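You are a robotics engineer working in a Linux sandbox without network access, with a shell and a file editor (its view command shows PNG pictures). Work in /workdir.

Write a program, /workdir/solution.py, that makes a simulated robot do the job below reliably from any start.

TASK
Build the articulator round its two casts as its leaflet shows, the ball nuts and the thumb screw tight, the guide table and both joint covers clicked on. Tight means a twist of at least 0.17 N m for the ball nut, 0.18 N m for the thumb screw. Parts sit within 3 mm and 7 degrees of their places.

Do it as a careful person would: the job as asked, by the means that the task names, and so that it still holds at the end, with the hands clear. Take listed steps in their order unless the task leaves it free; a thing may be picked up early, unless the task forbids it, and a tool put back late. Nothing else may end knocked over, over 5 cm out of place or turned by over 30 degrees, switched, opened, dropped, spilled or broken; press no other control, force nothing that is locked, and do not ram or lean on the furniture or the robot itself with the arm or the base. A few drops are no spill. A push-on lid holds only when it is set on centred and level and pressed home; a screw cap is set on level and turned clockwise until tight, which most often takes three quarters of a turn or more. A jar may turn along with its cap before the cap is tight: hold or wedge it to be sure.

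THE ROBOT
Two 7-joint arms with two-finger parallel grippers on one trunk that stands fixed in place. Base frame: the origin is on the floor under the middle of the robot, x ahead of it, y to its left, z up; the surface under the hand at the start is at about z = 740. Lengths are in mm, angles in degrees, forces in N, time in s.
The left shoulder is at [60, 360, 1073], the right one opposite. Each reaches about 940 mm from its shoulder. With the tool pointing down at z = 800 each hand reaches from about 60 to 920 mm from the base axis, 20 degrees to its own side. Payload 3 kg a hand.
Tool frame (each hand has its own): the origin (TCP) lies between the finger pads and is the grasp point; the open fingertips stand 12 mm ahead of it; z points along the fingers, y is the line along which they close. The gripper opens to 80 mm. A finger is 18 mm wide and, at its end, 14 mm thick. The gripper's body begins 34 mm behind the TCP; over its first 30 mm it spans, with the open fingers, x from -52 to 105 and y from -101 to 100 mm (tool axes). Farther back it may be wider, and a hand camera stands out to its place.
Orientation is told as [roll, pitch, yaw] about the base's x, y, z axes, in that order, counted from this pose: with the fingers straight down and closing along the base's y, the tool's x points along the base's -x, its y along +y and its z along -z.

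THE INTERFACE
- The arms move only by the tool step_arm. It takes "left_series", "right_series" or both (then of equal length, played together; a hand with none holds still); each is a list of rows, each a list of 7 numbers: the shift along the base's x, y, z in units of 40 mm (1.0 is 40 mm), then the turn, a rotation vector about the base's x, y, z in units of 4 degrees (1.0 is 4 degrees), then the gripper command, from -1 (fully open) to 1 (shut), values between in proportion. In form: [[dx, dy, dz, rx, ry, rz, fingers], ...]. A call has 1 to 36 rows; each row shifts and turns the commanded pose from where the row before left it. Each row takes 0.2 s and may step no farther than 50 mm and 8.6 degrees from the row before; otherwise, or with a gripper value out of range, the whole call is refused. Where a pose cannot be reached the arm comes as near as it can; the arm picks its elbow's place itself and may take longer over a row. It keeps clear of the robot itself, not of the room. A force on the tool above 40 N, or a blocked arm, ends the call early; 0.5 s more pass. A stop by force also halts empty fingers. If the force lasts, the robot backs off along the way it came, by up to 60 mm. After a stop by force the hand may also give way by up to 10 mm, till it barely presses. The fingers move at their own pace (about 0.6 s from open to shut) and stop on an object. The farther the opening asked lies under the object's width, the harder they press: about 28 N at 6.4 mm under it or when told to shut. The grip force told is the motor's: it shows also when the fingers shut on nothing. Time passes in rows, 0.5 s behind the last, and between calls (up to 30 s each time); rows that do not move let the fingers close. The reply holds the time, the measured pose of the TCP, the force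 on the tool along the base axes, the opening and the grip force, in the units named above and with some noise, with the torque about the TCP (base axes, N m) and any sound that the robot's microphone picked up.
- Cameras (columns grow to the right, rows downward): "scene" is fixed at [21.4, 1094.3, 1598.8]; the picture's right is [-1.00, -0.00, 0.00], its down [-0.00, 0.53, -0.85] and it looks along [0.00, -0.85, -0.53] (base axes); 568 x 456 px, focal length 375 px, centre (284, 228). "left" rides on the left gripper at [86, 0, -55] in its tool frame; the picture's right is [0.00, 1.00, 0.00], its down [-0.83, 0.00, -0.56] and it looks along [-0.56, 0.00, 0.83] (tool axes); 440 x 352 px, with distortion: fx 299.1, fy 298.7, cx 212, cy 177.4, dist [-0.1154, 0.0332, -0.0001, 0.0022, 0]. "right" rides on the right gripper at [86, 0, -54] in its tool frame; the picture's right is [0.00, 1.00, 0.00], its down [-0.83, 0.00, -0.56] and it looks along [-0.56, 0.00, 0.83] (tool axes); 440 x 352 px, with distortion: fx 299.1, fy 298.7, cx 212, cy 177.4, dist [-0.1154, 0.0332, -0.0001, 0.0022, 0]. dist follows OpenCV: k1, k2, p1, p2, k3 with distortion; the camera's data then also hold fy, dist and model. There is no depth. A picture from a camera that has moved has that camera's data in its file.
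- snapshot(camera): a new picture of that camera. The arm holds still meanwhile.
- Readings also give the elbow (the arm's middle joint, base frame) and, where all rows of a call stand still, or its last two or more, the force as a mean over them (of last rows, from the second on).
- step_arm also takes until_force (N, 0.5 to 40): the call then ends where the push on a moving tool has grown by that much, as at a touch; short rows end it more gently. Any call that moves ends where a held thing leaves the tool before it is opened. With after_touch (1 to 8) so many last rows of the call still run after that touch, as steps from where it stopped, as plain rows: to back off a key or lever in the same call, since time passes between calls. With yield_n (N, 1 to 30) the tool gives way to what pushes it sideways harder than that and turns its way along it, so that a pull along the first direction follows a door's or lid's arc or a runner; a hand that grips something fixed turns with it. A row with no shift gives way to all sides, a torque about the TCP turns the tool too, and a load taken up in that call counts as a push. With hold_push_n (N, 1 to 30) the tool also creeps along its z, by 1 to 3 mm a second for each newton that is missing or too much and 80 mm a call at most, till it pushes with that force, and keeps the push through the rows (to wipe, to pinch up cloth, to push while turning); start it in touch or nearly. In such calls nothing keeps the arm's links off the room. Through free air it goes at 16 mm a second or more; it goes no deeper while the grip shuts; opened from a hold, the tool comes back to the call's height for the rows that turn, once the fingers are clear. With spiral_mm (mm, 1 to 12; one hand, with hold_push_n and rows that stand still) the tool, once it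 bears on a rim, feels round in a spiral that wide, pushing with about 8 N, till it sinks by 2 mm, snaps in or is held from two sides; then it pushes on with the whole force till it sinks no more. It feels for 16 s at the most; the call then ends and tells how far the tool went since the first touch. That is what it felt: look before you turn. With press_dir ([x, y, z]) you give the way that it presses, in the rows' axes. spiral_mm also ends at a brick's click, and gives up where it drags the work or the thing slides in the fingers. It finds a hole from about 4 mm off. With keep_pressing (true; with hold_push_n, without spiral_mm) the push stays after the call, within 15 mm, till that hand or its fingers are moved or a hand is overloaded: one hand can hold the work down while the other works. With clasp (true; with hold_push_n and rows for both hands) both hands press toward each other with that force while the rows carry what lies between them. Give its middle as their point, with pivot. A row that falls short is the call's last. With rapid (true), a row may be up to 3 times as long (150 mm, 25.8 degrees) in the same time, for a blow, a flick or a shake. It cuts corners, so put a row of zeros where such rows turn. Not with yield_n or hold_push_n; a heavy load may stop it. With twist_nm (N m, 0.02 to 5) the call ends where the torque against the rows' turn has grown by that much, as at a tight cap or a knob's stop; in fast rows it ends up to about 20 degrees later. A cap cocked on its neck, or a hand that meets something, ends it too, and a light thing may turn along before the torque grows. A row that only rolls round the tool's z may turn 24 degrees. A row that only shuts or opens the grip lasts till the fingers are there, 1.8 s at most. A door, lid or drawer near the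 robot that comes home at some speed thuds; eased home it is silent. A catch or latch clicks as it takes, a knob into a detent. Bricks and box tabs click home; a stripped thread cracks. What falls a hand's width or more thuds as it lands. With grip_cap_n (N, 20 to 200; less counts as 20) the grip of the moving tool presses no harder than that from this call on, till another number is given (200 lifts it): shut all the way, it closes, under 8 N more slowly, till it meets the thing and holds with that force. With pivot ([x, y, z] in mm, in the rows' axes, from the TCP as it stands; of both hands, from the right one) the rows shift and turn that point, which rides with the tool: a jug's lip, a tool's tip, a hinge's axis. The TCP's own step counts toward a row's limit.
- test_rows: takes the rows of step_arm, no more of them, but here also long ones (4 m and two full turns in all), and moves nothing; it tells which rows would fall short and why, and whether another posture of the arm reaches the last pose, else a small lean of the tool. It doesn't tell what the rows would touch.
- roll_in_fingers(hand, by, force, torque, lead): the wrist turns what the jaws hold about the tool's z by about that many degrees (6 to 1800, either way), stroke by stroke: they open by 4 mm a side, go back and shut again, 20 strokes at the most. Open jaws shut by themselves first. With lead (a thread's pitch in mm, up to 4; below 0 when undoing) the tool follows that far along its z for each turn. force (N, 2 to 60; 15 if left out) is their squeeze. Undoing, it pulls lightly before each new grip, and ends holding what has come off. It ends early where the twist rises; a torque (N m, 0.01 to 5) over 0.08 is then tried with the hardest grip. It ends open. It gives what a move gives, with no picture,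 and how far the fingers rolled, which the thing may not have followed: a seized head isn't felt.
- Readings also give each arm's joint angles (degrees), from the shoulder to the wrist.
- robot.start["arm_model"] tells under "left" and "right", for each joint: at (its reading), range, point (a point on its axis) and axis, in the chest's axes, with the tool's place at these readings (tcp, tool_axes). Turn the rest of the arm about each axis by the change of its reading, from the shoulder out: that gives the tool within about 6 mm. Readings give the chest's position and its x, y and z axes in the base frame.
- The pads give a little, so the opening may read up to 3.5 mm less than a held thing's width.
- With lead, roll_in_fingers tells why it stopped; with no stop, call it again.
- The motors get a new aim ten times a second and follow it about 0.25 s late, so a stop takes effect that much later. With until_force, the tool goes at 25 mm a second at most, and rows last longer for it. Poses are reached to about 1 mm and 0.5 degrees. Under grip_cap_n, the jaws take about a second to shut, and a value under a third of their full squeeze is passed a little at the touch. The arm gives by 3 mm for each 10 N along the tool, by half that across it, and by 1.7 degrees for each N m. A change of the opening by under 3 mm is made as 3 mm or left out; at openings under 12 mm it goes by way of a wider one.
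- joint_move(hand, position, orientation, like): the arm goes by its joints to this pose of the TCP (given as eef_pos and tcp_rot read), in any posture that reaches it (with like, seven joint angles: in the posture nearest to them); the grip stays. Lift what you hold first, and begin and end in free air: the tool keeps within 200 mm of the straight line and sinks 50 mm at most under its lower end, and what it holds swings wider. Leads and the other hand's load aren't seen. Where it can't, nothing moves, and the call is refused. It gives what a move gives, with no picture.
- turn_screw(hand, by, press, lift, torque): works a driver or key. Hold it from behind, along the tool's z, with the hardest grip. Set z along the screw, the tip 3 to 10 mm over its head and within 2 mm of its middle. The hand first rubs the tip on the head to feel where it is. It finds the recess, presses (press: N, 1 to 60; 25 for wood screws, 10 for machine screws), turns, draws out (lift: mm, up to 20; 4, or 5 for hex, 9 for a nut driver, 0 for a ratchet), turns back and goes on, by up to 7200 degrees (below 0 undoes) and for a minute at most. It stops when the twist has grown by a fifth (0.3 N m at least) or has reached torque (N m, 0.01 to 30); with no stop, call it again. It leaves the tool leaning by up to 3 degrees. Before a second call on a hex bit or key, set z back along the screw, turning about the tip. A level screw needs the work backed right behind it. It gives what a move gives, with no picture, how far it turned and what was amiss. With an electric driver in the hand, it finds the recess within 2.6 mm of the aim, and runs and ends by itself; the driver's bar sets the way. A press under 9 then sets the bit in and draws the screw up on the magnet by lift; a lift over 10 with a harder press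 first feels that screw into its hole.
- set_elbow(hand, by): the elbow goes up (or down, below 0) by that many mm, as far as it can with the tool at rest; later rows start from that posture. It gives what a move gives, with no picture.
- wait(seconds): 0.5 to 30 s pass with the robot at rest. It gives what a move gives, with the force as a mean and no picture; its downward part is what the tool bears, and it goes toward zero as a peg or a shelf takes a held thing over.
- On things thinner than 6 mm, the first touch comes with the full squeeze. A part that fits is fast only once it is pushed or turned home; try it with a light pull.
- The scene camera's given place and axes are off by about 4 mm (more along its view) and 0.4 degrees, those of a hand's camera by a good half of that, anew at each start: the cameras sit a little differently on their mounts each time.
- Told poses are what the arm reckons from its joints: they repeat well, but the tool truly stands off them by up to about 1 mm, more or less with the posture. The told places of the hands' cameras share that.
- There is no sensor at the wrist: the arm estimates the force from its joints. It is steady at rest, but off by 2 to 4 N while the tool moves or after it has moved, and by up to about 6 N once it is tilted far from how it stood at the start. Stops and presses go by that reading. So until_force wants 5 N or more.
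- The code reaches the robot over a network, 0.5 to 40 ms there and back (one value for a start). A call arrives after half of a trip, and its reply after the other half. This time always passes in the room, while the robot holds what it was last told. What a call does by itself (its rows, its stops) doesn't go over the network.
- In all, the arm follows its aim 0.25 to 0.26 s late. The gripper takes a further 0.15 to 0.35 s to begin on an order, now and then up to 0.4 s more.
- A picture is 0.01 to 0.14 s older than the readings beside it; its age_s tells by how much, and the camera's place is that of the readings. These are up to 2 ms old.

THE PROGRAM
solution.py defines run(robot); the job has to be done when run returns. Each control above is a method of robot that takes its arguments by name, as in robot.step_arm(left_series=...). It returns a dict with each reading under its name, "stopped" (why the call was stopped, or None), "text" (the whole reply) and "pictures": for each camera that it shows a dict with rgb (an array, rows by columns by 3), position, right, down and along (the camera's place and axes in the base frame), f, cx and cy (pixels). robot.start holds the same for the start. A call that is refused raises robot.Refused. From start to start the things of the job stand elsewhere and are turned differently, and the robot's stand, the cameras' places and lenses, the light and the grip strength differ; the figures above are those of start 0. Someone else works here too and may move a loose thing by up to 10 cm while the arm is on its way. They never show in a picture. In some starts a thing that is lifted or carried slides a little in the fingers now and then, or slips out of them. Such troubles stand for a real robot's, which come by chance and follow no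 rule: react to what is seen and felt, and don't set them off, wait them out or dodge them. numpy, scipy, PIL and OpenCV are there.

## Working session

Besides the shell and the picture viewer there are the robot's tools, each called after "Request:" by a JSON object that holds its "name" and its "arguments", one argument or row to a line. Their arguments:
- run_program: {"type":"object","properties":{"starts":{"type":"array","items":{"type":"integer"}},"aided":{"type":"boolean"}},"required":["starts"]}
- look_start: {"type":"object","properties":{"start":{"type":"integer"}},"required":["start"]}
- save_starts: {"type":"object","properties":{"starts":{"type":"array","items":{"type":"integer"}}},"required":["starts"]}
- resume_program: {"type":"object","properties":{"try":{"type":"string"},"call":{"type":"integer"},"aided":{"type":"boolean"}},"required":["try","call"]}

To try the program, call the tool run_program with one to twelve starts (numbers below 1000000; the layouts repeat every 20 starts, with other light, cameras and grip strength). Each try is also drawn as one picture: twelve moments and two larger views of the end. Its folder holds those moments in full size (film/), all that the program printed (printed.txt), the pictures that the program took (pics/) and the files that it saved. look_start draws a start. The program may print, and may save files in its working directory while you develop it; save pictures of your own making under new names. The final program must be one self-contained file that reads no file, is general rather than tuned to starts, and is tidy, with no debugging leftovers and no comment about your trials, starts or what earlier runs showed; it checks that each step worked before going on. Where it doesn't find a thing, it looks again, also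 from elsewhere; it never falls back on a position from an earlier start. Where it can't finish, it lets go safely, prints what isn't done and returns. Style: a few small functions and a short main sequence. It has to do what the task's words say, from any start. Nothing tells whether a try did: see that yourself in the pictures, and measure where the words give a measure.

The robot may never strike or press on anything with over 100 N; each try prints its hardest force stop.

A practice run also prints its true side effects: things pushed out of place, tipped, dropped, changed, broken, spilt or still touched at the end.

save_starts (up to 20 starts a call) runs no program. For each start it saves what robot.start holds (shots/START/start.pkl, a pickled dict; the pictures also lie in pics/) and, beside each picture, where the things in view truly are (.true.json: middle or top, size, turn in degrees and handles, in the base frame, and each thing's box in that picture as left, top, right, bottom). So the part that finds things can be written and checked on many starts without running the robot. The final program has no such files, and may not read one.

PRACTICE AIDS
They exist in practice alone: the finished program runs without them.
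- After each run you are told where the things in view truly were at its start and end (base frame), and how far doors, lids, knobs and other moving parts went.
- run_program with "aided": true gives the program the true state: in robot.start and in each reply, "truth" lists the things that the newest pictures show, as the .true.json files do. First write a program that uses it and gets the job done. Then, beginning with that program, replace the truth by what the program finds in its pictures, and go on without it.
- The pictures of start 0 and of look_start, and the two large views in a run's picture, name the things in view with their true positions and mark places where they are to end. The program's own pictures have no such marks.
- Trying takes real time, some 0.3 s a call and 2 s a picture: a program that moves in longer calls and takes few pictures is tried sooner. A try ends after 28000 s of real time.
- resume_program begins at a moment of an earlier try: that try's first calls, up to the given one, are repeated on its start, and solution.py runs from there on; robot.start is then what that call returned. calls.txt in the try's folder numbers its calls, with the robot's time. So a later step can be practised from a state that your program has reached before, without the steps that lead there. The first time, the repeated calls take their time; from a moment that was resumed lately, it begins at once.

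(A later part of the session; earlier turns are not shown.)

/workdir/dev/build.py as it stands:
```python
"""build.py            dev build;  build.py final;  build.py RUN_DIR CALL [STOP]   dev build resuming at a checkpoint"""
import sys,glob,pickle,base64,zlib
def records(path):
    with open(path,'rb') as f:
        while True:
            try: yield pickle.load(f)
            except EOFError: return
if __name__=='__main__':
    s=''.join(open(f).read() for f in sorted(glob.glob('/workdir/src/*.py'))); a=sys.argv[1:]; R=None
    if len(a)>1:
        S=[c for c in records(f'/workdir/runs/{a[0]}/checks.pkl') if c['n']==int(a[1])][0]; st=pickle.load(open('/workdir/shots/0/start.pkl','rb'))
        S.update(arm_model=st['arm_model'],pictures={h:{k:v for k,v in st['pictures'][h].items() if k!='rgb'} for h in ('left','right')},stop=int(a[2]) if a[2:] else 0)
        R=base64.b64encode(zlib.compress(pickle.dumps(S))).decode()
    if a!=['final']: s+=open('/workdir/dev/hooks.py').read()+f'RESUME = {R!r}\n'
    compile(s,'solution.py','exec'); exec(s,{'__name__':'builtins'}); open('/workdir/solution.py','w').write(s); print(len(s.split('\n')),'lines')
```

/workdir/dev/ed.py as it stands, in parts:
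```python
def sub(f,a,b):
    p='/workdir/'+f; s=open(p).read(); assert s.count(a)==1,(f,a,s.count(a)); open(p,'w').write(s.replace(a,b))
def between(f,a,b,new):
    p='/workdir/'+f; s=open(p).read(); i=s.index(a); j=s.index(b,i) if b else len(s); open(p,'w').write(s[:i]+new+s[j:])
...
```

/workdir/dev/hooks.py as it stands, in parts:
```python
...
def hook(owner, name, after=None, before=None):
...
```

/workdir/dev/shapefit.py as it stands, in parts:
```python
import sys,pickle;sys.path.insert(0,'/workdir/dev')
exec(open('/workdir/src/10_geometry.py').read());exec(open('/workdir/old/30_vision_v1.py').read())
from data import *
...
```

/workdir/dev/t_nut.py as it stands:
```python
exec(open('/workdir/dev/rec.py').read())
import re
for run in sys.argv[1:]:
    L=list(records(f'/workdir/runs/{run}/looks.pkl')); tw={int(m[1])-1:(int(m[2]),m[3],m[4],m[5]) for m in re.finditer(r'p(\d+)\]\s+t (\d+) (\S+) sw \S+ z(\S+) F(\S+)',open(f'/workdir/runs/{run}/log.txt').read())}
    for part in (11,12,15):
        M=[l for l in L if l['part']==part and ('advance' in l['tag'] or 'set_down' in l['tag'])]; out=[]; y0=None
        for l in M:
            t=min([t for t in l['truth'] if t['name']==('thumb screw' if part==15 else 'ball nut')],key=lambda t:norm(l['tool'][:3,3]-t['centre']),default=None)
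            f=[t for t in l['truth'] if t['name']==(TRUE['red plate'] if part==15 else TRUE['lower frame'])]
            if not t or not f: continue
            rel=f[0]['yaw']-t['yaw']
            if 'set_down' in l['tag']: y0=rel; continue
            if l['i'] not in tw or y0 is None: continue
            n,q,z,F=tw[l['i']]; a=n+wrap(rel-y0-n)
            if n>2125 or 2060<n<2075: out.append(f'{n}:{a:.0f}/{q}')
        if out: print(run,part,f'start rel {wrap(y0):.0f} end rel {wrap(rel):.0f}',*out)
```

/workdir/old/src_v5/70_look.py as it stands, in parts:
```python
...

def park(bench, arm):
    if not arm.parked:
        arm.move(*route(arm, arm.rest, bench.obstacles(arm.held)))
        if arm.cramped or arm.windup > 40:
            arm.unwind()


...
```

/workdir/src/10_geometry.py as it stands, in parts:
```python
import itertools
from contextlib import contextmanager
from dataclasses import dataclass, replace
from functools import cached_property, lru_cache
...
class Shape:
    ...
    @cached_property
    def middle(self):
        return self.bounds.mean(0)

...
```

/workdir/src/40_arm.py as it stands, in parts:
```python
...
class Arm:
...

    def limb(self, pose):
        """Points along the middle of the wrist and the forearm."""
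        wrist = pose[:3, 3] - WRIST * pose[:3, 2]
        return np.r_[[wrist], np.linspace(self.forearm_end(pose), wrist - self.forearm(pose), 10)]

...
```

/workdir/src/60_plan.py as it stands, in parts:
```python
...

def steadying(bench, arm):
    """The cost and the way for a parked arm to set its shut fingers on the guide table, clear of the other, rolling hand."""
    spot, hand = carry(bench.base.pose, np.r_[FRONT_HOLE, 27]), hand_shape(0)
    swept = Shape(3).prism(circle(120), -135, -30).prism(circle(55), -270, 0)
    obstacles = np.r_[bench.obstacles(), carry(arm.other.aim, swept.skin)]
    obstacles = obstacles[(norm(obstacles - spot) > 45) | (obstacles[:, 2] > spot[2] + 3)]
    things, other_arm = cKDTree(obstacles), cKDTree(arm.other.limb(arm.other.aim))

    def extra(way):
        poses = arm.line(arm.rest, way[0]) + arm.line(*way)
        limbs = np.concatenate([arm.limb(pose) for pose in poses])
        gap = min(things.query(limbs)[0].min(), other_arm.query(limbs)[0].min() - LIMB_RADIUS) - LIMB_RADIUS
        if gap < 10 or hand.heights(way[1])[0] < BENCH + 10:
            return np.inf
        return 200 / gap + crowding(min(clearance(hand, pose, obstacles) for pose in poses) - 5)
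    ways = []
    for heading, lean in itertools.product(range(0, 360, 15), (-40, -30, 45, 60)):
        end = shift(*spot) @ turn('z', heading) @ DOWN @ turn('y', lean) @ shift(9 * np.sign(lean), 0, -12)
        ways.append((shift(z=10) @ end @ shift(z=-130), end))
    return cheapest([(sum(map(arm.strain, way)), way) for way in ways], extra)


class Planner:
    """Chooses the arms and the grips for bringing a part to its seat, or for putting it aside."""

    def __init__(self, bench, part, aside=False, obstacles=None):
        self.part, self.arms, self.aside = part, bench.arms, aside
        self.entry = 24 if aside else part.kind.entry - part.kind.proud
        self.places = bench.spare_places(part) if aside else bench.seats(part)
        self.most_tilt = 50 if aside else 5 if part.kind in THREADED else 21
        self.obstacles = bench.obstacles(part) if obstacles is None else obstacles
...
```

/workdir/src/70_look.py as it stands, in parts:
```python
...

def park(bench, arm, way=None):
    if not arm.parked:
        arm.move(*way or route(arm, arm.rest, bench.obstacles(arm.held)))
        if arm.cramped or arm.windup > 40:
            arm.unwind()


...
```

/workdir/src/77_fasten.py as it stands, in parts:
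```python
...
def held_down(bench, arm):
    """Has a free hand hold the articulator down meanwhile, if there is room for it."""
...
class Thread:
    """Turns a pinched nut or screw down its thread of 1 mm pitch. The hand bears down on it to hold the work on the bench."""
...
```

```bash
cd /workdir; cat src/77_fasten* src/80_main*
```

```text
# ---------------------------------------------------------------- fastening

HALF_STROKE = 135
PRESS = 5.5  # mm that the hand is told to go deeper, for a push of about 10 N
TIGHT = 0.22  # N m
FREE_TURN, MOST_TURN = 2070, 3300  # degrees that a thread surely runs freely, and at most


def click_home(arm, snaps):
    """Presses the held part harder and harder until one more snap has been heard."""
    start = shift(z=arm.pose[2, 3] - arm.aim[2, 3]) @ arm.aim
    for depth in np.arange(5, 21, 2):
        if arm.snaps == snaps and arm.reading('ft_force')[2] < 31:
            arm.follow([shift(z=-depth) @ start] * 2)
    if arm.snaps == snaps:
        raise Setback('it has not clicked')


@contextmanager
def held_down(bench, arm):
    """Has a free hand hold the articulator down meanwhile, if there is room for it."""
    way = steadying(bench, arm)[1]
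    try:
        if way:
            arm.opening = 0
            arm.move(way[0], shift(z=10) @ way[1])
            arm.move(shift(z=-3) @ way[1], stride=2, until_force=8)
            arm.follow([shift(z=-2.5) @ arm.aim])
        yield
    finally:
        if way:
            park(bench, arm, [shift(z=14) @ arm.aim, way[0], arm.rest])


class Thread:
    """Turns a pinched nut or screw down its thread of 1 mm pitch. The hand bears down on it to hold the work on the bench."""

    def __init__(self, bench, arm, part):
        self.bench, self.arm, self.part = bench, arm, part
        self.top = np.r_[arm.aim[:2, 3], max(arm.pose[2, 3], (part.pose @ arm.grip.tool)[2, 3] - 0.3)]
        self.travel, self.turned = bench.misfit(part)[0], 0
        self.slips, self.twists, self.swings = [], [], []

    @property
    def place(self):
        return self.top - UP * min(self.turned / 360, self.travel)

    @property
    def sag(self):
        return self.place[2] - self.arm.pose[2, 3]

    @property
    def stroke_left(self):
        return self.arm.heading(self.arm.aim) - self.arm.middle(self.arm.aim) + HALF_STROKE

    def twist_exceeds(self, twist, counts):
        """Single readings are noisy and offset, so means of the last few are weighed against those of the free run."""
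        free = [0, *self.twists[:14]]
        offset, noise = np.clip(np.median(free), -0.05, 0.1), np.clip(np.std(free), 0.05, 0.1)
        return any(np.mean(self.twists[-count:]) - offset > twist + 2 * noise / np.sqrt(count)
                   for count in counts if count <= len(self.twists))

    @property
    def tight(self):
        """It takes more than the wanted twist to make the fingers slip, or to drag the articulator along."""
        dragging = len(self.swings) > 1 and max(self.swings[-2:]) <= -1.5 and sum(self.swings[-2:]) <= -7
        return dragging or sum(self.slips[-8:]) > 2 or self.twist_exceeds(TIGHT, range(2, 13))

    def bear_down(self, depth):
        self.arm.follow([tool_pose(self.place - UP * depth, heading_of(self.arm.aim))])

    def roll(self, degrees, **options):
        count = int(abs(degrees) / 23) + 1
        return self.arm.follow([self.arm.aim @ turn('z', degrees * (k + 1) / count) for k in range(count)], **options)

    def watch(self):
        """Takes note of how the articulator has shifted since the last look. Returns how far it has turned."""
        bench, picture = self.bench, self.arm.look()
        shape, before, others = assembled(bench.built).shape, bench.base.pose, bench.others(*bench.built)
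        pose = spun(before, self.top, swing(shape, before, self.top, picture, others))
        pose = fit(shape, pose, [picture], (2, 2, 0.01, 0.01, 0.01, 2), others, pivot=shift(*self.top))
        bench.note(bench.base, pose)
        return wrap(yaw_of(pose) - yaw_of(before))

    def regrip(self):
        self.bear_down(0)
        self.arm.set_fingers(self.arm.grip.width + 11)
        drift = (self.bench.base.pose @ self.part.seat)[:2, 3] - self.top[:2]
        self.top[:2] += drift * (norm(drift) > 2)
        self.bear_down(-0.6)
        self.roll(self.stroke_left - 2 * HALF_STROKE)
        if abs(self.arm.set_fingers(0) - self.arm.grip.width + 1) > 3:
            raise Setback('the fingers lost it while screwing')

    def advance(self, degrees, **options):
        """One stroke. Returns whether it showed any sign of binding."""
        if self.stroke_left < 5 or self.sag > 1.8:
            self.regrip()
        if abs(self.place[2] - PRESS - self.arm.aim[2, 3]) > 0.5:
            self.bear_down(PRESS)
        stroke, sag = self.stroke_left, self.sag
        stopped = self.roll(min(degrees, stroke), **options)
        self.turned += stroke - self.stroke_left
        slipped = self.sag > sag + 0.7 + degrees / 100
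        self.slips.append(slipped)
        self.twists.append(self.arm.reading('torque')[2])
        self.swings.append(self.watch())
        return stopped or slipped or self.swings[-1] <= -1.5 or self.twist_exceeds(0.03, [1])

    def tighten(self, free_turn):
        """Long strokes over the free part of the thread; short ones toward its end and after any sign of binding."""
        wary = 0
        while not self.tight:
            if self.turned > MOST_TURN:
                raise Setback('it does not get tight')
            if wary or self.turned > free_turn - 15:
                binding = self.advance(7 if wary else 12)
            else:
                binding = self.advance(min(free_turn - self.turned, 2 * HALF_STROKE), twist_nm=0.35)
            wary = 2 if binding else max(wary - 1, 0)


def allow_for_drag(arm, part):
    """The thumb screw will drag the casts clockwise within their play, so the held plate turns them the other way first."""
    arm.follow([spun(arm.aim, part.centre, yaw) for yaw in (2, 4, 6, 7, 7, 7, 5, 4)])


# ---------------------------------------------------------------- the job

EASY = 8  # the cost up to which a way of taking a part is good enough


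def put_aside(bench, part):
    planner = Planner(bench, part, aside=True)
    arm = fetch(bench, planner, *need(planner.taking(), 'no hand can get at it'))
    set_down(bench, planner, arm)
    let_go(arm)


def boxed_in(bench, part):
    """Whether a part would be much harder to get at once the articulator has grown beside it."""
    if part.pose is None:
        return False
    later = Planner(bench, part, True, bench.obstacles_to_come(part)).taking()[0]
    return later > EASY and later > Planner(bench, part, True).taking()[0] + 4


def in_the_way(bench, part):
    """The loose parts that lie on a part, lean against it or leave the fingers no room beside it."""
    touching = [other for other in bench.neighbours(part, 1.5) if other.kind.shape.radius < part.kind.shape.radius]
    cost = Planner(bench, part, True).taking()[0]
    if touching or cost < 2 * EASY:
        return touching
    return [other for other in bench.neighbours(part, 100) if other.kind is not PIN
            and Planner(bench, part, True, bench.obstacles(part, other)).taking()[0] < min(cost - EASY, 2 * EASY)][:1]


def make_room(bench, part):
    """Clears the way to a part, and moves it to an easier place if it can't go straight to its seat."""
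    for other in in_the_way(bench, part):
        persist(bench, put_aside, other)
    if not Planner(bench, part).taking()[1]:
        put_aside(bench, part)


def install(bench, part):
    """Brings a part to its seat, unless it is there already, and fastens it."""
    sitting, planner = bench.sits(part), Planner(bench, part)
    arm, grip = need(planner.taking(), 'no hand can get at it')
    placer = arm.other if planner.turns_over(grip) else arm
    if bench.gauge is not placer:
        inspect(bench, placer)
    snaps = placer.snaps
    fetch(bench, planner, arm, grip)
    if not sitting:
        set_down(bench, Planner(bench, part), placer)
    placer.held, part.attached = None, part.kind in THREADED
    if part.kind in THREADED:
        with held_down(bench, placer.other):
            Thread(bench, placer, part).tighten(0 if sitting else FREE_TURN)
    elif part.kind in CLICKED:
        click_home(placer, snaps)
    elif part.kind is UPPER_PLATE:
        allow_for_drag(placer, part)
    let_go(placer)


def verify(bench, part):
    """Looks whether a part that has just been built in sits in its place."""
    kind, part.pose, part.built = part.kind, bench.base.pose @ part.seat, True
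    pictures, others = inspect(bench, bench.arms[0]), bench.others(part)
    if kind.proud:
        part.pose = fit(kind.shape, part.pose, pictures, ON_BENCH, others)
    else:
        part.pose = settle(kind.shape, part.pose, pictures, others, part.pose[2, 3])
    part.built = bench.sits(part) and credit(kind, part.pose, pictures, others) > 0.1
    if not part.built:
        raise Setback('it does not sit in its place')


def build_in(bench, part):
    if not bench.gauge:
        inspect(bench, bench.arms[0])
    if not bench.sits(part):
        make_room(bench, part)
    if part.kind.proud or not bench.sits(part):
        install(bench, part)
    verify(bench, part)


def free_hands(bench):
    """After a setback: sets down what a hand still holds, opens the hands and lifts them."""
    for arm in sorted(bench.arms, key=lambda arm: bool(arm.held)):
        if arm.parked:
            continue
        part = arm.held
        try:
            if part and arm.set_fingers(0, part.kind.squeeze) > 2:
                set_down(bench, Planner(bench, part, aside=True), arm)
        except Setback as setback:
            print(f'Setting the {part.kind.name} down: {setback}.')
        if arm.held:
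            part.pose = shift(*arm.pose[:2, 3]) @ resting(part.kind.shape, 0, 0)
        let_go(arm)


def persist(bench, step, part, tries=6):
    """Takes a step with a part. After a setback it looks for what went missing and tries again."""
    missing = None
    for _ in range(tries):
        try:
            for thing in (bench.base, part):
                if thing is missing or thing.pose is None:
                    relocate(bench, thing)
                if thing.pose is None:
                    raise Setback(f'the {thing.kind.name} is nowhere to be seen', thing)
            return part.built or step(bench, part)
        except Setback as setback:
            print(f'{part.kind.name.capitalize()}: {setback}.')
            missing, bench.gauge = setback.missing or part, None
            free_hands(bench)
    raise Setback(f'gave up on the {part.kind.name}')


def run(robot):
    left, right = Arm(robot, 'left'), Arm(robot, 'right')
    left.other, right.other = right, left
    bench = Bench([left, right])
    try:
        persist(bench, None, bench.base)
        for part in bench.parts:
            if boxed_in(bench, part):
                persist(bench, put_aside, part)
        for part in bench.parts:
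            persist(bench, build_in, part)
        park(bench, bench.arms[0])
    except Setback as setback:
        print(f'Stopped: {setback}.')
    undone = [part.kind.name for part in bench.parts if not part.built]
    print(f'Not done: {", ".join(undone)}.' if undone else 'The articulator is built.')
```

```bash
cd /workdir; cat src/30_vision* src/35_search*
```

```text
# ---------------------------------------------------------------- seeing

OPPONENT = np.array([[0.33, 0.34, 0.33], [0.9, -0.9, 0.0], [0.45, 0.45, -0.9]], np.float32)
ON_BENCH = (30, 30, 0.01, 0.01, 0.01, 30)  # how far a fit may go: mm along and degrees about x, y, z
IN_HAND = (10, 1, 10, 0.05, 20, 0.05)
IN_GROOVE = (0.1, 0.1, 10, 0.01, 0.01, 0.01)
FREE = (30, 30, 30, 30, 30, 30)


class Picture:
    """A hand camera's picture, white-balanced on the grey in it."""

    def __init__(self, data, tool, mount, fingers):
        self.data, self.tool, self.pose, self.fingers = data, tool, tool @ mount, fingers
        self.focal = np.array([data['f'], data.get('fy', data['f'])])
        self.centre = np.array([data['cx'], data['cy']])
        self.dist = np.array(data.get('dist', np.zeros(5)), float)
        rgb = np.asarray(data['rgb'], np.float32)
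        self.size = np.array(rgb.shape[1::-1])
        some = rgb[::4, ::4].reshape(-1, 3)
        grey = some[(np.ptp(some, axis=1) < 0.25 * some.max(1)) & (some.max(1) > 0.5 * np.percentile(some, 90))]
        self.rgb = cv2.GaussianBlur(rgb / np.median(grey if len(grey) > 50 else some + 1, axis=0), (0, 0), 0.6)

    def project(self, points):
        """The pixels of points, and which of them lie in the picture."""
        local = carry(inv(self.pose), points)
        depth = np.maximum(local[..., 2], 1)
        x, y = local[..., 0] / depth, local[..., 1] / depth
        r2 = np.minimum(x * x + y * y, 2)
        k1, k2, p1, p2, k3 = self.dist
        gain = 1 + r2 * (k1 + r2 * (k2 + r2 * k3))
        pixels = np.stack([x * gain + 2 * p1 * x * y + p2 * (r2 + 2 * x * x),
                           y * gain + 2 * p2 * x * y + p1 * (r2 + 2 * y * y)], -1) * self.focal + self.centre
        return pixels, (r2 < 2) & (depth > 1) & (pixels > 2).all(-1) & (pixels < self.size - 3).all(-1)

    def shows(self, points, others=()):
        """Which points are in the picture and not behind the fingers or other things."""
        eye = self.pose[:3, 3]
        seen = self.project(points)[1]
        for shape, pose in [(self.fingers, self.tool)] * bool(self.fingers) + list(others):
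            local, local_eye = carry(inv(pose), points), carry(inv(pose), eye)
            near = seen & (norm(np.cross(unit(local - local_eye), shape.middle - local_eye)) < shape.radius)
            if near.any():
                seen[near] = ~shape.hides(local[near], local_eye)
        return seen

    def mask(self, things=()):
        """A picture that is 0 where the fingers or the things are and 1 elsewhere."""
        mask = np.ones(self.rgb.shape[:2], np.uint8)
        for shape, pose in [(self.fingers, self.tool), *things]:
            for corners in shape.corners:
                pixels, inside = self.project(carry(pose, corners))
                if inside.any():
                    cv2.fillConvexPoly(mask, cv2.convexHull(pixels.round().astype(np.int32)), 0)
        return cv2.erode(mask, np.ones((7, 7), np.uint8))

    def contour(self, shape, pose, others=()):
        lines, open_ = shape.contour(carry(inv(pose), self.pose[:3, 3]))
        lines = lines[open_]
        return lines[self.shows(carry(pose, lines[:, :3]), others)]

    def contrasts(self, lines, pose, reach):
        """Edge contrast at half-pixel steps across the lines; also their pixels and normals."""
        points = carry(pose, lines[:, :3])
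        pixels = self.project(points)[0]
        ways = unit(self.project(points + 0.1 * lines[:, 3:6] @ pose[:3, :3].T)[0] - pixels)
        normals = ways[:, ::-1] * (1, -1)
        across = np.arange(-reach - 1, reach + 1.1, 0.5)
        grid = pixels[:, None] + across[:, None] * normals[:, None]
        profile = sum(sample(self.rgb, grid + k * ways[:, None]) for k in (-1, 0, 1)) @ OPPONENT.T / 3
        return norm(profile[:, 2:] - profile[:, :-2]), pixels, normals

    def match(self, lines, pose, reach):
        """For each point of the lines: the nearest strong edge's pixel, the normal, and a weight."""
        contrast, pixels, normals = self.contrasts(lines, pose, reach)
        before, middle, after = contrast[:, :-2], contrast[:, 1:-1], contrast[:, 2:]
        across = np.arange(-reach, reach + 0.1, 0.5)
        worth = np.where((middle >= before) & (middle > after), clarity(middle), 0)
        best = np.arange(len(lines)), (worth * np.exp(-(across / reach) ** 2)).argmax(1)
        bend = np.minimum((before - 2 * middle + after)[best], -1e-6)
        offset = across[best[1]] + np.clip(0.25 * (before - after)[best] / bend, -0.5, 0.5)
        return pixels + offset[:, None] * normals, normals, worth[best] * lines[:, 6]


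def sample(image, pixels):
    pixels = pixels.astype(np.float32)
    return cv2.remap(image, pixels[..., 0], pixels[..., 1], cv2.INTER_CUBIC, borderMode=cv2.BORDER_REPLICATE)


def clarity(contrast):
    return contrast ** 2 / (contrast ** 2 + 0.05 ** 2)


def edge_equations(picture, lines, pose, reach):
    """Weighted offsets of the seen edges from the lines, their rates of change with a shift, and the points."""
    found, normals, weights = picture.match(lines, pose, reach)
    points = carry(pose, lines[:, :3])
    pixels = picture.project(points + np.r_[np.zeros((1, 3)), 0.01 * np.eye(3)][:, None])[0]
    offsets = ((found - pixels[0]) * normals).sum(1)
    rates = ((pixels[1:] - pixels[0]) * normals).sum(2).T / 0.01
    weights = np.sqrt(weights) / (1 + (2.5 * offsets / reach) ** 2)
    return offsets * weights, rates * weights[:, None], points


def stiffness(freedom):
    return np.diag(1 / np.r_[freedom[:3], np.radians(freedom[3:])] ** 2)


def fit(shape, pose, pictures, freedom=ON_BENCH, others=(), pivot=None):
    """Moves a shape, along and about the axes of a pivot, until its contour lies on the pictures' edges."""
    start = pivot = shift(*pose[:3, 3]) if pivot is None else pivot
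    offset = inv(pivot) @ pose
    basis = np.kron(np.eye(2), pivot[:3, :3])
    prior = basis @ stiffness(freedom) @ basis.T
    for count, reach in enumerate((7, 4, 3, 2, 1.5, 1.5)):
        if count % 2 == 0:
            contours = [picture.contour(shape, pivot @ offset, others) for picture in pictures]
        left, right = prior.copy(), prior @ step_between(pivot, start)
        for picture, lines in zip(pictures, contours):
            if len(lines):
                offsets, rates, points = edge_equations(picture, lines, pivot @ offset, reach)
                rows = np.c_[rates, np.cross(points - pivot[:3, 3], rates)]
                left += rows.T @ rows
                right += rows.T @ offsets
        pivot = moved(pivot, np.linalg.solve(left, right))
    return pivot @ offset


def support(shape, pose, pictures, others=()):
    """The share of a shape's contour that lies on edges in the pictures."""
    found, total = 0.0, 10.0
    for picture in pictures:
        lines = picture.contour(shape, pose, others)
        if len(lines):
            pixels, _, weights = picture.match(lines, pose, 2)
            offsets = norm(pixels - picture.project(carry(pose, lines[:, :3]))[0])
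            slack = 0.8 + 80 / norm(picture.pose[:3, 3] - pose[:3, 3])
            found += weights @ np.exp(-(offsets / slack) ** 2)
            total += lines[:, 6].sum()
    return found / total


def best_fit(shape, guesses, pictures, freedom, others=(), pivot=None):
    """The support and the pose of the best of the fits from several guesses."""
    poses = [fit(shape, guess, pictures, freedom, others, pivot) for guess in guesses]
    return max(((support(shape, pose, pictures, others), pose) for pose in poses), key=itemgetter(0))


def swing(shape, pose, axis, picture, others):
    """By how many degrees a shape stands turned about an upright axis from a pose; 0 unless that shows clearly."""
    lines, yaws = picture.contour(shape, pose, others), np.arange(-20, 20.1, 0.5)
    if len(lines) < 10:
        return 0
    merits = [picture.match(lines, spun(pose, axis, yaw), 1)[2].sum() for yaw in yaws]
    merits = ndimage.gaussian_filter1d(merits, 1.5)
    return yaws[merits.argmax()] * (merits.max() > 1.3 * np.median(merits))


# ---------------------------------------------------------------- searching

CELL = 2.0
CREDIBLE, CERTAIN = 0.22, 0.45


def likeness(rgb, colours):
    """From 0 to 1: how well pixels match one of the colours, in light or shade."""
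    value = rgb.mean(-1).clip(0.02)
    hue = rgb / value[..., None]
    best = 0
    for colour in np.float32(colours):
        tint = colour / colour.mean()
        slack = 0.04 + 0.02 / colour.mean() + 0.2 * norm(tint - 1)
        shade = np.log(value / colour.mean()) / (0.3 + 0.05 / colour.mean() + 0.5 * norm(tint - 1))
        best = np.maximum(best, 1 / (1 + (((hue - tint) ** 2).sum(-1) / slack ** 2 + shade ** 2) ** 2))
    return best


def colour_share(colours, points, pictures, others):
    shares = [likeness(sample(picture.rgb, picture.project(points[None])[0])[0], colours)[picture.shows(points, others)]
              for picture in pictures]
    return sum(map(np.sum, shares)) / (sum(map(len, shares)) + 2)


def credit(kind, pose, pictures, others=()):
    """How well the pictures bear out a thing: its edges show, and its colour fills it but not its surroundings."""
    shape = kind.shape
    filled = colour_share(kind.colours, carry(pose, shape.core[:60]), pictures, others)
    if likeness(np.ones(3), kind.colours) < 0.1:
        around = at_height(circle(shape.radius + 2), 0) + carry(pose, shape.middle)
        filled *= (1 - colour_share(kind.colours, around, pictures, others)) ** 2
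    return support(shape, pose, pictures, others) * np.sqrt(filled)


def settle(shape, pose, pictures, others=(), floor=BENCH):
    """Fits a thing as it is thought to lie, unless the pictures clearly show it tipped or at another height."""
    (flat_merit, flat), (free_merit, free) = (best_fit(shape, [pose], pictures, freedom, others) for freedom in (ON_BENCH, FREE))
    alike = tilt_of(inv(flat) @ free) < 6 and -4 < (carry(free, shape.middle) - carry(flat, shape.middle))[2] < 2.5
    clear = len(pictures) > 1 and free_merit > 1.1 * flat_merit + 0.04 and shape.heights(free)[0] > floor - 3
    return free if clear and not alike else flat


def overlaps(shape, pose, things):
    points = carry(pose, shape.core[:100])
    return any(np.mean(other.distance(carry(inv(place), points)) < 0) > 0.3 for other, place in things)


def best_views(pictures, point, count=5):
    showing = [picture for picture in pictures if picture.shows(point[None])[0]]
    return sorted(showing, key=lambda picture: norm(picture.pose[:3, 3] - point))[:count]


def resting(shape, tilt, floor):
    pose = turn('x', tilt)
    return shift(z=BENCH + floor - shape.heights(pose)[0]) @ pose


def layers(lines, pose):
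    """The lines of a thing, or of a tall one the few groups of them that lie at about the same height."""
    heights = carry(pose, lines[:, :3])[:, 2] - BENCH
    if heights.std() < 20:
        return [lines]
    groups = [lines[heights // 10 == band] for band in np.unique(heights // 10)]
    return sorted(groups, key=lambda group: group[:, 6].sum())[-3:]


def peaks(score, count):
    """The cells of a map's highest peaks."""
    score = score.copy()
    for _ in range(count):
        column, row = cv2.minMaxLoc(score)[3]
        cv2.circle(score, (column, row), 5, 0, -1)
        yield row, column


class Overview:
    """Pictures merged into maps of a part of the bench, as seen from above."""

    def __init__(self, pictures, low, high):
        self.pictures, self.levels = pictures, {}
        axes = [np.arange(a, b, CELL, np.float32) for a, b in zip(low, high)]
        self.grid = np.stack(np.meshgrid(*axes, indexing='ij'), -1)
        self.masks = [picture.mask() for picture in pictures]

    def flatten(self, picture, image, height):
        """An image laid onto the level plane at a height, and where on that plane it shows anything."""
        coarse = cv2.resize(self.grid, None, fx=0.25, fy=0.25, interpolation=cv2.INTER_AREA)
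        pixels, inside = picture.project(np.dstack([coarse, np.full(coarse.shape[:2], height)]))
        fine = cv2.resize(np.dstack([pixels, inside]).astype(np.float32), self.grid.shape[1::-1])
        flat = cv2.remap(image, fine[..., 0], fine[..., 1], cv2.INTER_LINEAR)
        return flat[..., :-1], flat[..., -1] * fine[..., 2] > 0.99

    def level(self, height):
        """The edges at a height, as vectors of their doubled direction, and the colours there."""
        if height not in self.levels:
            edges, colours, count = 0, 0, 0
            for picture, mask in zip(self.pictures, self.masks):
                rgb, seen = self.flatten(picture, np.dstack([cv2.GaussianBlur(picture.rgb, (0, 0), 0.7), mask]), height)
                slopes = np.gradient(cv2.transform(rgb, OPPONENT), axis=(0, 1))
                doubled = (slopes[0] + 1j * slopes[1]) ** 2 @ np.ones(3, np.complex64)
                edges += seen * doubled / (abs(doubled) + 0.04 ** 2)
                colours += seen[..., None] * rgb
                count += seen.astype(np.float32)
            edges, colours = edges / (count + 0.3), colours / count.clip(1)[..., None]
            self.levels[height] = np.dstack([edges.real, edges.imag, colours]).astype(np.float16)
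        return np.dsplit(self.levels[height].astype(np.float32), [2])

    def scores(self, kind, lines, poses):
        """Yields for each pose a map of how well some level lines of a thing and its colour match."""
        shape, weights = kind.shape, lines[:, 6]
        edges, colours = self.level(5 * round(np.average(carry(poses[0], lines[:, :3])[:, 2], weights=weights) / 5))
        maps = np.dstack([edges, likeness(colours, kind.colours)])
        half = int(shape.radius / CELL) + 3
        maps = np.pad(cv2.GaussianBlur(maps, (0, 0), 0.6), ((half, half), (half, half), (0, 0)))
        for pose in poses:
            doubled = -(lines[:, 3:6] @ pose[:2, :3].T @ (1, 1j)) ** 2 * weights
            pattern = np.zeros((2 * half + 1, 2 * half + 1, 3), np.float32)
            for spots, values in ((lines[:, :3], np.c_[doubled.real, doubled.imag, 0 * weights]),
                                  (shape.core, (0, 0, 0.5 * weights.sum() / len(shape.core)))):
                np.add.at(pattern, tuple((carry(pose, spots)[:, :2] / CELL + half).round().astype(int).T), values)
            yield cv2.matchTemplate(maps, pattern, cv2.TM_CCORR)

    def guesses(self, kind, rest, count):
        """The poses, turned and shifted from a resting pose, at which a thing fits the maps best."""
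        shape = kind.shape
        rest = shift(*-carry(rest, shape.middle)[:2]) @ rest
        lines, open_ = shape.contour(carry(inv(rest), (0, 0, BENCH + 500)))
        period = (kind.period if abs(rest[2, 2]) > 0.99 else 360) or 1
        yaws = np.arange(0, period, min(300 / shape.radius, 12))
        poses = [turn('z', yaw) @ rest for yaw in yaws]
        scores = map(sum, zip(*(self.scores(kind, layer, poses) for layer in layers(lines[open_], rest))))
        matches = [(score[cell], self.grid[cell], yaw) for yaw, score in zip(yaws, scores) for cell in peaks(score, count)]
        found, near = [], max(shape.radius - 60, 10)
        for _, spot, yaw in sorted(matches, key=itemgetter(0), reverse=True):
            if all(norm(spot - other) > near or abs(wrap(yaw - turned, period)) >= 25 for other, turned in found[:count]):
                found.append((spot, yaw))
        return [shift(*spot) @ turn('z', yaw) @ rest for spot, yaw in found[:count]]

    def find(self, kind, known, possible, enough):
        """The credit and the pose of the most credible thing of a kind that isn't one of the known things."""
        best = 0, None
        for tilt, floor in kind.rests:
            for guess in filter(possible, self.guesses(kind, resting(kind.shape, tilt, floor), 5)):
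                views = best_views(self.pictures, carry(guess, kind.shape.middle))
                pose = settle(kind.shape, guess, views, known)
                if not overlaps(kind.shape, pose, known):
                    best = max(best, (credit(kind, pose, views, known), pose), key=itemgetter(0))
            if best[0] > enough:
                break
        return best

    @cached_property
    def leaflet_foot(self):
        """For each column of the maps: the x at which the leaflets' warm white paper begins, or infinity."""
        colours = self.level(BENCH)[1]
        value = colours.mean(-1).clip(0.02)
        warmth = (colours[..., 0] - colours[..., 2]) / value
        paper = (warmth > 0.035) & (warmth < 0.2) & (value > 0.85)
        paper = ndimage.binary_opening(ndimage.binary_closing(paper, np.ones((3, 9))), np.ones((2, 40)))
        foot = ndimage.median_filter(np.where(paper, self.grid[..., 0], np.inf).min(0), 31)
        return np.where(abs(foot - min(np.median(foot), 2000)) < 45, foot, np.inf)

    def leaflets(self):
        """Points all over the leaflets' faces, which lean away from the robot, and over their sides."""
        foot, there = at_height(np.c_[self.leaflet_foot, self.grid[0, :, 1]], BENCH), np.isfinite(self.leaflet_foot)
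        ends = foot[there & ~ndimage.binary_erosion(there)]
        return np.concatenate([foot[there][::3] + (0.53 * z, 0, z) for z in range(0, 270, 6)]
                              + [ends + (x, 0, z) for z in range(0, 270, 6) for x in np.arange(0.53 * z, 190, 12)])

    def clutter(self, known):
        """Points that fill the low things on the bench other than the known ones: no picture sees the bench through them."""
        images = []
        for picture in self.pictures:
            value = picture.rgb.mean(-1)
            bare = (value > 0.42) & (np.ptp(picture.rgb, axis=-1) < 0.2 * value) | (likeness(picture.rgb, [MAT]) > 0.2)
            images.append(np.dstack([bare, picture.mask(known)]))
        points, filled = [], True
        for height in BENCH + np.array([5, 12, 19, 26, 34]):
            flats = (self.flatten(picture, np.float32(image), height) for picture, image in zip(self.pictures, images))
            sights, bare_sights = sum(np.array([seen, bare[..., 0] * seen]) for bare, seen in flats)
            filled &= (sights > 0) & (bare_sights < 0.5)
            filled = ndimage.binary_opening(filled, np.ones((3, 3)))
            points.append(at_height(self.grid[::2, ::2][filled[::2, ::2]], height))
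        return np.concatenate(points)
```

```bash
cd /workdir; cat dev/hooks.py dev/rec.py dev/lg.sh dev/ed.py; ls runs | tail -24; nproc; free -g
```

```text
# ================================================================ DEV HOOKS (logging only)
import pickle, time, builtins, base64, zlib, traceback
np.set_printoptions(suppress=True, linewidth=250, precision=1)
TRUE = {'lower frame':'lower articulator frame','upper frame':'upper articulator frame','crossbar':'articulator crossbar','blue plate':'lower mounting plate','red plate':'upper mounting plate','lower cast':'mounted lower cast','upper cast':'mounted upper cast','wax bite':'wax bite record','guide table':'incisal guide table','pillar':'articulator pillar'}
class D: n = 0; t = 0; truth = []; pics = 0; last = {}; bench = None; tag = []; t0 = time.time(); known = {}
def log(*a):
    with open('log.txt', 'a') as f: builtins.print(f'[{D.n} {D.t:.0f}s p{D.pics}]', *a, file=f)
def print(*a): log('!!', *a); builtins.print(*a)
def dump(name, x):
    with open(name, 'ab') as f: pickle.dump(x, f)
def fmt(P): return f'{P[:3,3]} yaw {yaw_of(P):.1f} tilt {tilt_of(P):.1f}'
def true_of(kind, pose):
    m = carry(pose, kind.shape.middle)
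    t = min([t for t in D.truth if t['name'] == TRUE.get(kind.name, kind.name)], key=lambda t: norm(m - t['centre']), default=None)
    return '' if not t else f"TRUE d{t['centre']-m} yaw {wrap(t['yaw']-yaw_of(pose),kind.period) if kind.period else 0:.0f} tilt {t['tilt']}"
class Spy:
    def __init__(s, r): s.r, s.start, s.Refused = r, r.start, r.Refused
    def __getattr__(s, name):
        def f(**k):
            r = getattr(s.r, name)(**k); D.n += 1; D.t = r.get('time', D.t)
            if name == 'snapshot': D.truth = r.get('truth') or []
            else:
                extra = [l.split(';')[0] for l in r['text'].split('\n') if not l.startswith(('time', 'left_', 'right_', 'chest', 'right joints', 'left joints', 'stops so far')) and 'as much as was asked' not in l]
                if extra: log('   #', *extra)
            return r
        return f
def hook(owner, name, after=None, before=None):
    old = owner[name] if isinstance(owner, dict) else getattr(owner, name)
    def new(*a, **k):
        if before: before(*a, **k)
        D.tag.append(name)
        try: r = old(*a, **k)
        except Setback: 
            if name in ('recheck', 'verify', 'inspect', 'regard', 'confirm_frame'): after(None, *a, **k)
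            raise
        finally: D.tag.pop()
        D.last[name] = r
        if after: after(r, *a, **k)
        return r
    owner.__setitem__(name, new) if isinstance(owner, dict) else setattr(owner, name, new)
def state():
    b = D.bench
    return dict(n=D.n, poses=[t.pose for t in b.things], built=[t.built for t in b.things], gauge=b.gauge and b.gauge.side,
                arms=[dict(side=a.side, aim=a.aim, mount=a.mount, opening=a.opening, held=a.held and b.things.index(a.held), grip=a.grip and vars(a.grip)) for a in b.arms])
def looked(p, arm):
    dump('looks.pkl', dict(i=D.pics, data={k: v for k, v in p.data.items() if k != 'rgb'}, side=arm.side, tool=p.tool, w=float(arm.reading('grip_width')), tag='/'.join(D.tag[-2:]), part=D.last.get('part'), truth=D.truth, state=state())); D.pics += 1
def begun(bench, step, part, *a):
    D.bench = bench; D.last['part'] = bench.things.index(part)
    dump('checks.pkl', dict(state(), scenery=bench.scenery.astype(np.float32), back=bench.back)); log('====', step and part.kind.name, f'real {time.time()-D.t0:.0f}')
G = globals()
hook(Arm, 'look', looked); hook(G, 'persist', None, begun)
for _n in ('credit', 'best_fit', 'support'): hook(G, _n)
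for _n in ('relocate', 'put_aside', 'hand_over', 'free_hands'): hook(G, _n, None, lambda *a, n=_n: log(n))
hook(G, 'survey'); hook(Overview, 'find', lambda r, o, kind, *a: log('  find', kind.name, f'{r[0]:.2f}', r[0] and fmt(r[1])) if len(o.pictures) < 18 or r[0] < 0.3 or D.n > 50 else None)
hook(G, 'pick', lambda r, b, pl, arm, grip: log('  picked w', arm.reading('grip_width'), arm.reading('gripper_force'), 'off', fmt(inv(grip.tool) @ arm.grip.tool)),
     lambda b, pl, arm, grip: log('  pick', arm.side, 'lean', grip.lean, 'at', grip.tool[:3, 3], 'room %.1f %d' % pl.room(pl.part.pose @ grip.tool, grip.width)))
hook(G, 'recheck', lambda r, b, part, P: log(f'  recheck{len(P)} c{D.last["credit"]:.2f}', fmt(part.pose), true_of(part.kind, part.pose)))
def regarded(r, arm, p):
    m, seen = D.last['best_fit']; d = step_between(np.eye(4), inv(p.tool) @ seen @ D.g.tool)
    log(f'  regard {m:.2f} was {support(arm.held.kind.shape, p.tool @ inv(D.g.tool), [p]):.2f} d', d[:3], np.degrees(d[3:]), 'ADOPTED' * (D.g is not arm.grip), 'w', arm.reading('grip_width'), true_of(arm.held.kind, p.tool @ inv(D.g.tool)))
hook(G, 'regard', regarded, lambda arm, p: setattr(D, 'g', arm.grip))
hook(G, 'set_down', lambda r, b, pl, arm: log('  down', arm.pose[:3, 3] - (pl.part.pose @ arm.grip.tool)[:3, 3], 'F', arm.reading('ft_force')))
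hook(G, 'inspect', lambda r, b, arm, *a: log(f'  frame {arm.side} {D.last["best_fit"][0]:.2f}', fmt(b.base.pose), true_of(LOWER_FRAME, b.base.pose)))
def verified(r, b, part):
    log(f'  verify c{D.last["credit"]:.2f}', fmt(inv(b.base.pose @ part.seat) @ part.pose), true_of(part.kind, b.base.pose @ part.seat))
    if D.truth and part.kind in (UPPER_FRAME, SCREW): log('  stack yaws', stack_yaws())
hook(G, 'verify', verified)
hook(G, 'confirm_frame', lambda *a: log(f'  confirm {D.last["best_fit"][0]:.2f}'))
hook(Arm, 'move', lambda r, arm, *a, **k: dump('joints.pkl', (D.n, arm.side, arm.pose, arm.reading('joint angles'), arm.reading('elbow'), arm.heading(arm.pose) - arm.middle(arm.pose))))
hook(Arm, 'unwind', lambda r, arm: log('  unwound', arm.reading('joint angles')))
hook(G, 'click_home', lambda r, arm, s: log('  clicked F', arm.reading('ft_force')))
def stack_yaws():
    T = {t['name']: t['yaw'] for t in D.truth}; f = T.get(TRUE['lower frame'], yaw_of(D.bench.base.pose))
    return [f] + [round(wrap(T[TRUE[k.name]] - f, 180)) if TRUE[k.name] in T else None for k in (LOWER_PLATE, LOWER_CAST, WAX, UPPER_CAST, UPPER_PLATE)]
def advanced(r, t, *a, **k):
    y = stack_yaws()
    log(f'    t {t.turned:.0f} {t.twists[-1]:.2f}' + 'B' * bool(r) + 'slip' * bool(t.slips[-1]), f'sw {t.swings[-1]:.1f} z{t.arm.pose[2,3]-t.place[2]:.1f} F{t.arm.reading("ft_force")[2]:.0f} est {yaw_of(t.bench.base.pose):.1f}', y if t.part.kind is SCREW else y[0], 'TIGHT' * bool(t.tight))
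hook(G, 'steadying')
def helper(t, *a):
    w, h = D.last['steadying'][1], t.arm.other
    log('  steady', h.side, w and f"{fmt(w[1] @ DOWN)} d{(h.pose - w[1])[:3, 3]} F{h.reading('ft_force')} q{h.reading('joint angles')}")
hook(Thread, 'tighten', lambda r, t, *a: log('  helper F', t.arm.reply[t.arm.other.side + '_ft_force']), helper)
hook(Thread, 'advance', advanced); hook(Thread, 'regrip', lambda r, t: log('    t R'))
_run = run
def run(robot):
    spy = Spy(robot)
    if RESUME:
        S = pickle.loads(zlib.decompress(base64.b64decode(RESUME))); D.n = S['n']
        robot.start.update(arm_model=S['arm_model'], pictures=S['pictures'])
        def restore(r, b, arms):
            b.scenery, b.back = S['scenery'].astype(float), S['back']; by = {a.side: a for a in arms}; b.arms = [by[a['side']] for a in S['arms']]; b.gauge = by.get(S['gauge'])
            for t, p, k in zip(b.things, S['poses'], S['built']): t.pose, t.built = p, k
            for a, s in zip(b.arms, S['arms']): a.aim, a.mount, a.opening = s['aim'], s['mount'], s['opening']
            b.parts = b.parts[:S['stop']] if S['stop'] else b.parts
        hook(Bench, '__init__', restore)
        if any(S['built'][2:]): G['boxed_in'] = lambda *a: False
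    try: _run(spy)
    except Exception: print(traceback.format_exc()[-700:])
    log('end', f'real {time.time()-D.t0:.0f}')
"""Loads the looks of a dev run."""
exec(open('/workdir/dev/sv.py').read())
from build import records
from PIL import Image
TRUE = {'lower frame':'lower articulator frame','upper frame':'upper articulator frame','crossbar':'articulator crossbar','blue plate':'lower mounting plate','red plate':'upper mounting plate','lower cast':'mounted lower cast','upper cast':'mounted upper cast','wax bite':'wax bite record','guide table':'incisal guide table','pillar':'articulator pillar'}
def looks(run):
    L=list(records(f'/workdir/runs/{run}/looks.pkl'))
    F=[f for f in sorted(glob.glob(f'/workdir/runs/{run}/pics/*.png'),key=lambda f:int(f.split('/')[-1].split('_')[0])) if not f.split('/')[-1].startswith('000_')]
    assert len(F)>=len(L),(len(F),len(L))
    for l,f in zip(L,F[-len(L):]): l['file']=f; assert l['side'] in f
    return L
def picture(l):
    a=[a for a in l['state']['arms'] if a['side']==l['side']][0]
    return Picture(dict(l['data'],rgb=np.array(Image.open(l['file']).convert('RGB'))),l['tool'],a['mount'],finger_shape(l['w']))
def world(l):
    b=Bench([])
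    for t,p,k in zip(b.things,l['state']['poses'],l['state']['built']): t.pose,t.built=p,k
    return b
def true_thing(l,kind,pose):
    m=carry(pose,kind.shape.middle)
    return min([t for t in l['truth'] if t['name']==TRUE.get(kind.name,kind.name)],key=lambda t:norm(m-t['centre']),default=None)
def true_of(l,kind,pose):
    t=true_thing(l,kind,pose); m=carry(pose,kind.shape.middle)
    return '' if not t else f"TRUE d{(t['centre']-m).round(1)} yaw {wrap(t['yaw']-yaw_of(pose),kind.period) if kind.period else 0:.1f} tilt {t['tilt']}"
def draw(p,items,scale=2):
    im=cv2.resize(bgr(p),None,fx=scale,fy=scale,interpolation=cv2.INTER_CUBIC)
    for shape,pose,col in items:
        for q in p.project(carry(pose,p.contour(shape,pose)[:,:3]))[0]: cv2.circle(im,tuple(((q+.5)*scale-.5).round().astype(int)),1,col,-1)
    return im
#!/bin/bash
# lg.sh RUN FROM TO [extra-exclude]  : compact log between two call numbers
awk -v a=$2 -v b=$3 '{n=substr($1,2)+0} n>=a && n<=b' /workdir/runs/$1/log.txt | grep -v "unwound\|free_hands\|relocate\| t R\|confirm\|# hardest press[^;]* N$\|${4:-zzzz}" | sed 's/^\[\([0-9]*\) [0-9]*s \(p[0-9]*\)\] */\1 \2 /; s/  */ /g; s/\[ /[/g; s/ \]/]/g; s/; the commanded.*//; s/, approached as far as the arm can//' | cut -c1-170
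def sub(f,a,b):
    p='/workdir/'+f; s=open(p).read(); assert s.count(a)==1,(f,a,s.count(a)); open(p,'w').write(s.replace(a,b))
def between(f,a,b,new):
    p='/workdir/'+f; s=open(p).read(); i=s.index(a); j=s.index(b,i) if b else len(s); open(p,'w').write(s[:i]+new+s[j:])
def add(f,new): open('/workdir/'+f,'a').write(new)
033_start108
033_start109
033_start110
033_start111
034_start120
034_start121
034_start122
034_start123
034_start125
034_start127
034_start133
034_start24
035_start126
035_start128
035_start129
035_start130
035_start131
035_start132
035_start134
035_start135
035_start137
035_start138
035_start139
035_start141
2
               total        used        free      shared  buff/cache   available
Mem:               3           0           3           0           0           3
Swap:              0           0           0
```

```bash
cd /workdir; cp -r src old/src_v6_helper; python3 - <<'E'
exec(open('/workdir/dev/ed.py').read())
sub('src/10_geometry.py','from contextlib import contextmanager\n','')
between('src/60_plan.py','def steadying','class Planner','')
between('src/77_fasten.py','@contextmanager','class Thread','')
between('src/40_arm.py','    def limb(','    def middle(','')
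sub('src/70_look.py','def park(bench, arm, way=None):','def park(bench, arm):')
sub('src/70_look.py','*way or route','*route')
sub('src/80_main.py','''        with held_down(bench, placer.other):
            Thread(''','''        Thread(''')
between('dev/hooks.py',"hook(G, 'steadying')","hook(Thread, 'advance'",'')
E
diff -r src old/src_v5 | head -120
```

```text
diff -r src/40_arm.py old/src_v5/40_arm.py
9d8
< LIMB_RADIUS = 65.0
diff -r src/50_bench.py old/src_v5/50_bench.py
107c107
<         return distance < 13 if part.attached else distance < np.hypot(2.7, part.kind.proud) and angle < 7
---
>         return distance < 13 if part.attached else distance < np.hypot(2.7, part.kind.proud) and angle < 5.5
diff -r src/60_plan.py old/src_v5/60_plan.py
106c106
<         return crowding(min(self.room(tool, width)[0], (norm(self.obstacles - arm.forearm_end(tool)).min() - LIMB_RADIUS) / 2))
---
>         return crowding(min(self.room(tool, width)[0], (norm(self.obstacles - arm.forearm_end(tool)).min() - 65) / 2))
diff -r src/75_carry.py old/src_v5/75_carry.py
74c74
<     """Carries the held part over its place and lowers it until it rests there. If it catches, it is tried a little aside."""
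---
>     """Carries the held part over its place and lowers it until it rests there."""
83,86c83,84
<     for attempt, offset in enumerate([(0, 0), (0, 0), *circle(1.4, count=6)[[0, 3, 1, 4, 2, 5]]]):
<         if attempt > 1:
<             arm.move(shift(z=2) @ arm.aim, raised(shift(*offset) @ goal, arm.aim[2, 3] + 2), stride=2)
<         arm.move(shift(*offset, -5) @ goal, stride=2 if entry < 22 else 5, until_force=12 if attempt else 8)
---
>     for force in (8, 12):
>         arm.move(shift(z=-5) @ goal, stride=2 if entry < 22 else 5, until_force=force)
89c87,91
<     if not -3.5 < arm.pose[2, 3] - goal[2, 3] < slack:
---
>     else:
>         arm.follow([arm.aim] * 3, hold_push_n=9, spiral_mm=3)
>         arm.move(shift(z=4) @ arm.aim)
>         arm.reckon(afresh=True)
>     if not -3.5 < arm.pose[2, 3] - goal[2, 3] < slack + 0.5:
diff -r src/77_fasten.py old/src_v5/77_fasten.py
7c7
< TIGHT = 0.22  # N m
---
> TIGHT = 0.2  # N m
26,28c26,27
<         self.top = np.r_[arm.aim[:2, 3], max(arm.pose[2, 3], (part.pose @ arm.grip.tool)[2, 3] - 0.3)]
<         self.travel, self.turned = bench.misfit(part)[0], 0
<         self.slips, self.twists, self.swings = [], [], []
---
>         self.top, self.travel = np.r_[arm.aim[:2, 3], arm.pose[2, 3]], bench.misfit(part)[0]
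>         self.turned, self.slips, self.twists, self.swings = 0, [], [], []
51,52c50,51
<         """It takes more than the wanted twist to make the fingers slip, or to drag the articulator along."""
<         dragging = len(self.swings) > 1 and max(self.swings[-2:]) <= -1.5 and sum(self.swings[-2:]) <= -7
---
>         """It takes about twice the wanted twist to drag the articulator round, or to make the fingers slip."""
>         dragging = len(self.swings) > 1 and max(self.swings[-2:]) <= -1.5 and sum(self.swings[-2:]) <= -5
111c110
<     arm.follow([spun(arm.aim, part.centre, yaw) for yaw in (2, 4, 6, 7, 7, 7, 5, 4)])
---
>     arm.follow([spun(arm.aim, part.centre, yaw) for yaw in (2, 4, 6, 7, 7, 7, 5, 2.5)])
```

```bash
cd /workdir; grep -n "====" runs/035_start141/log.txt | tail -5; grep -n '!!' runs/035_start141/log.txt; python3 dev/t_nut.py 035_start141 035_start138 | cut -c1-400
```

```text
98:[208 398s p76] ==== ball nut real 717
148:[342 548s p110] ==== ball nut real 1196
193:[467 718s p139] ==== upper frame real 1947
204:[484 754s p145] ==== incisal pin real 1983
215:[506 796s p153] ==== thumb screw real 2033
220:[519 836s p157] !! Thumb screw: the fingers missed it.
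411:[1001 1292s p322] !! Thumb screw: it does not get tight.
422:[1042 1394s p337] !! Thumb screw: the fingers missed it.
431:[1082 1491s p352] !! Thumb screw: the fingers missed it.
440:[1123 1593s p367] !! Thumb screw: the fingers missed it.
451:[1164 1691s p382] !! Thumb screw: the fingers missed it.
453:[1167 1694s p382] !! Stopped: gave up on the thumb screw.
454:[1167 1694s p382] !! Not done: thumb screw, joint cover, joint cover.
035_start141 11 start rel 123 end rel 136 2070:2060/-0.17 2130:2119/-0.20 2142:2132/-0.23 2154:2143/-0.19 2166:2155/-0.12 2178:2166/0.14 2190:2172/0.16B 2197:2173/0.21B 2204:2173/0.09 2211:2173/-0.07 2223:2173/-0.10Bslip 2230:2173/-0.18 2237:2173/0.09 2249:2173/-0.04B 2256:2173/0.00Bslip 2263:2173/0.06Bslip
035_start141 12 start rel -7 end rel 8 2070:2084/-0.25 2130:2144/-0.21 2142:2155/-0.11 2154:2167/0.02 2166:2174/0.05 2178:2174/-0.03Bslip 2185:2174/-0.11Bslip 2192:2175/-0.29Bslip
035_start141 15 start rel -23 end rel 72 2070:2070/-0.13 2130:2130/-0.26 2142:2142/-0.27 2154:2154/-0.24 2166:2165/0.07 2178:2177/-0.09 2190:2189/0.15 2202:2199/0.19B 2209:2201/0.09Bslip 2216:2201/0.20B 2223:2203/0.14 2230:2204/0.10 2242:2205/0.16 2254:2206/0.14 2266:2207/0.20B 2273:2208/0.11 2280:2208/0.15 2290:2209/0.08 2302:2210/0.16 2314:2210/0.16 2326:2211/0.15 2338:2212/0.13 2350:2212/0.12 2
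035_start138 11 start rel -120 end rel -111 2070:2063/0.16 2130:2123/0.01 2142:2135/0.00 2154:2146/0.05 2166:2158/0.33B 2173:2164/0.31B 2180:2169/0.55B
035_start138 12 start rel 143 end rel 150 2070:2054/0.20 2130:2115/0.23 2142:2127/0.18 2154:2138/0.12 2166:2151/0.17 2178:2162/0.42B 2185:2167/0.73B
035_start138 15 start rel 175 end rel -148 2070:2064/0.08 2130:2124/-0.09 2142:2136/0.01 2154:2148/0.14 2166:2160/0.01 2178:2172/0.24B 2185:2178/0.19B 2192:2185/0.24B 2199:2191/0.40B 2206:2195/0.22B 2213:2196/0.29B 2220:2197/0.44B
```

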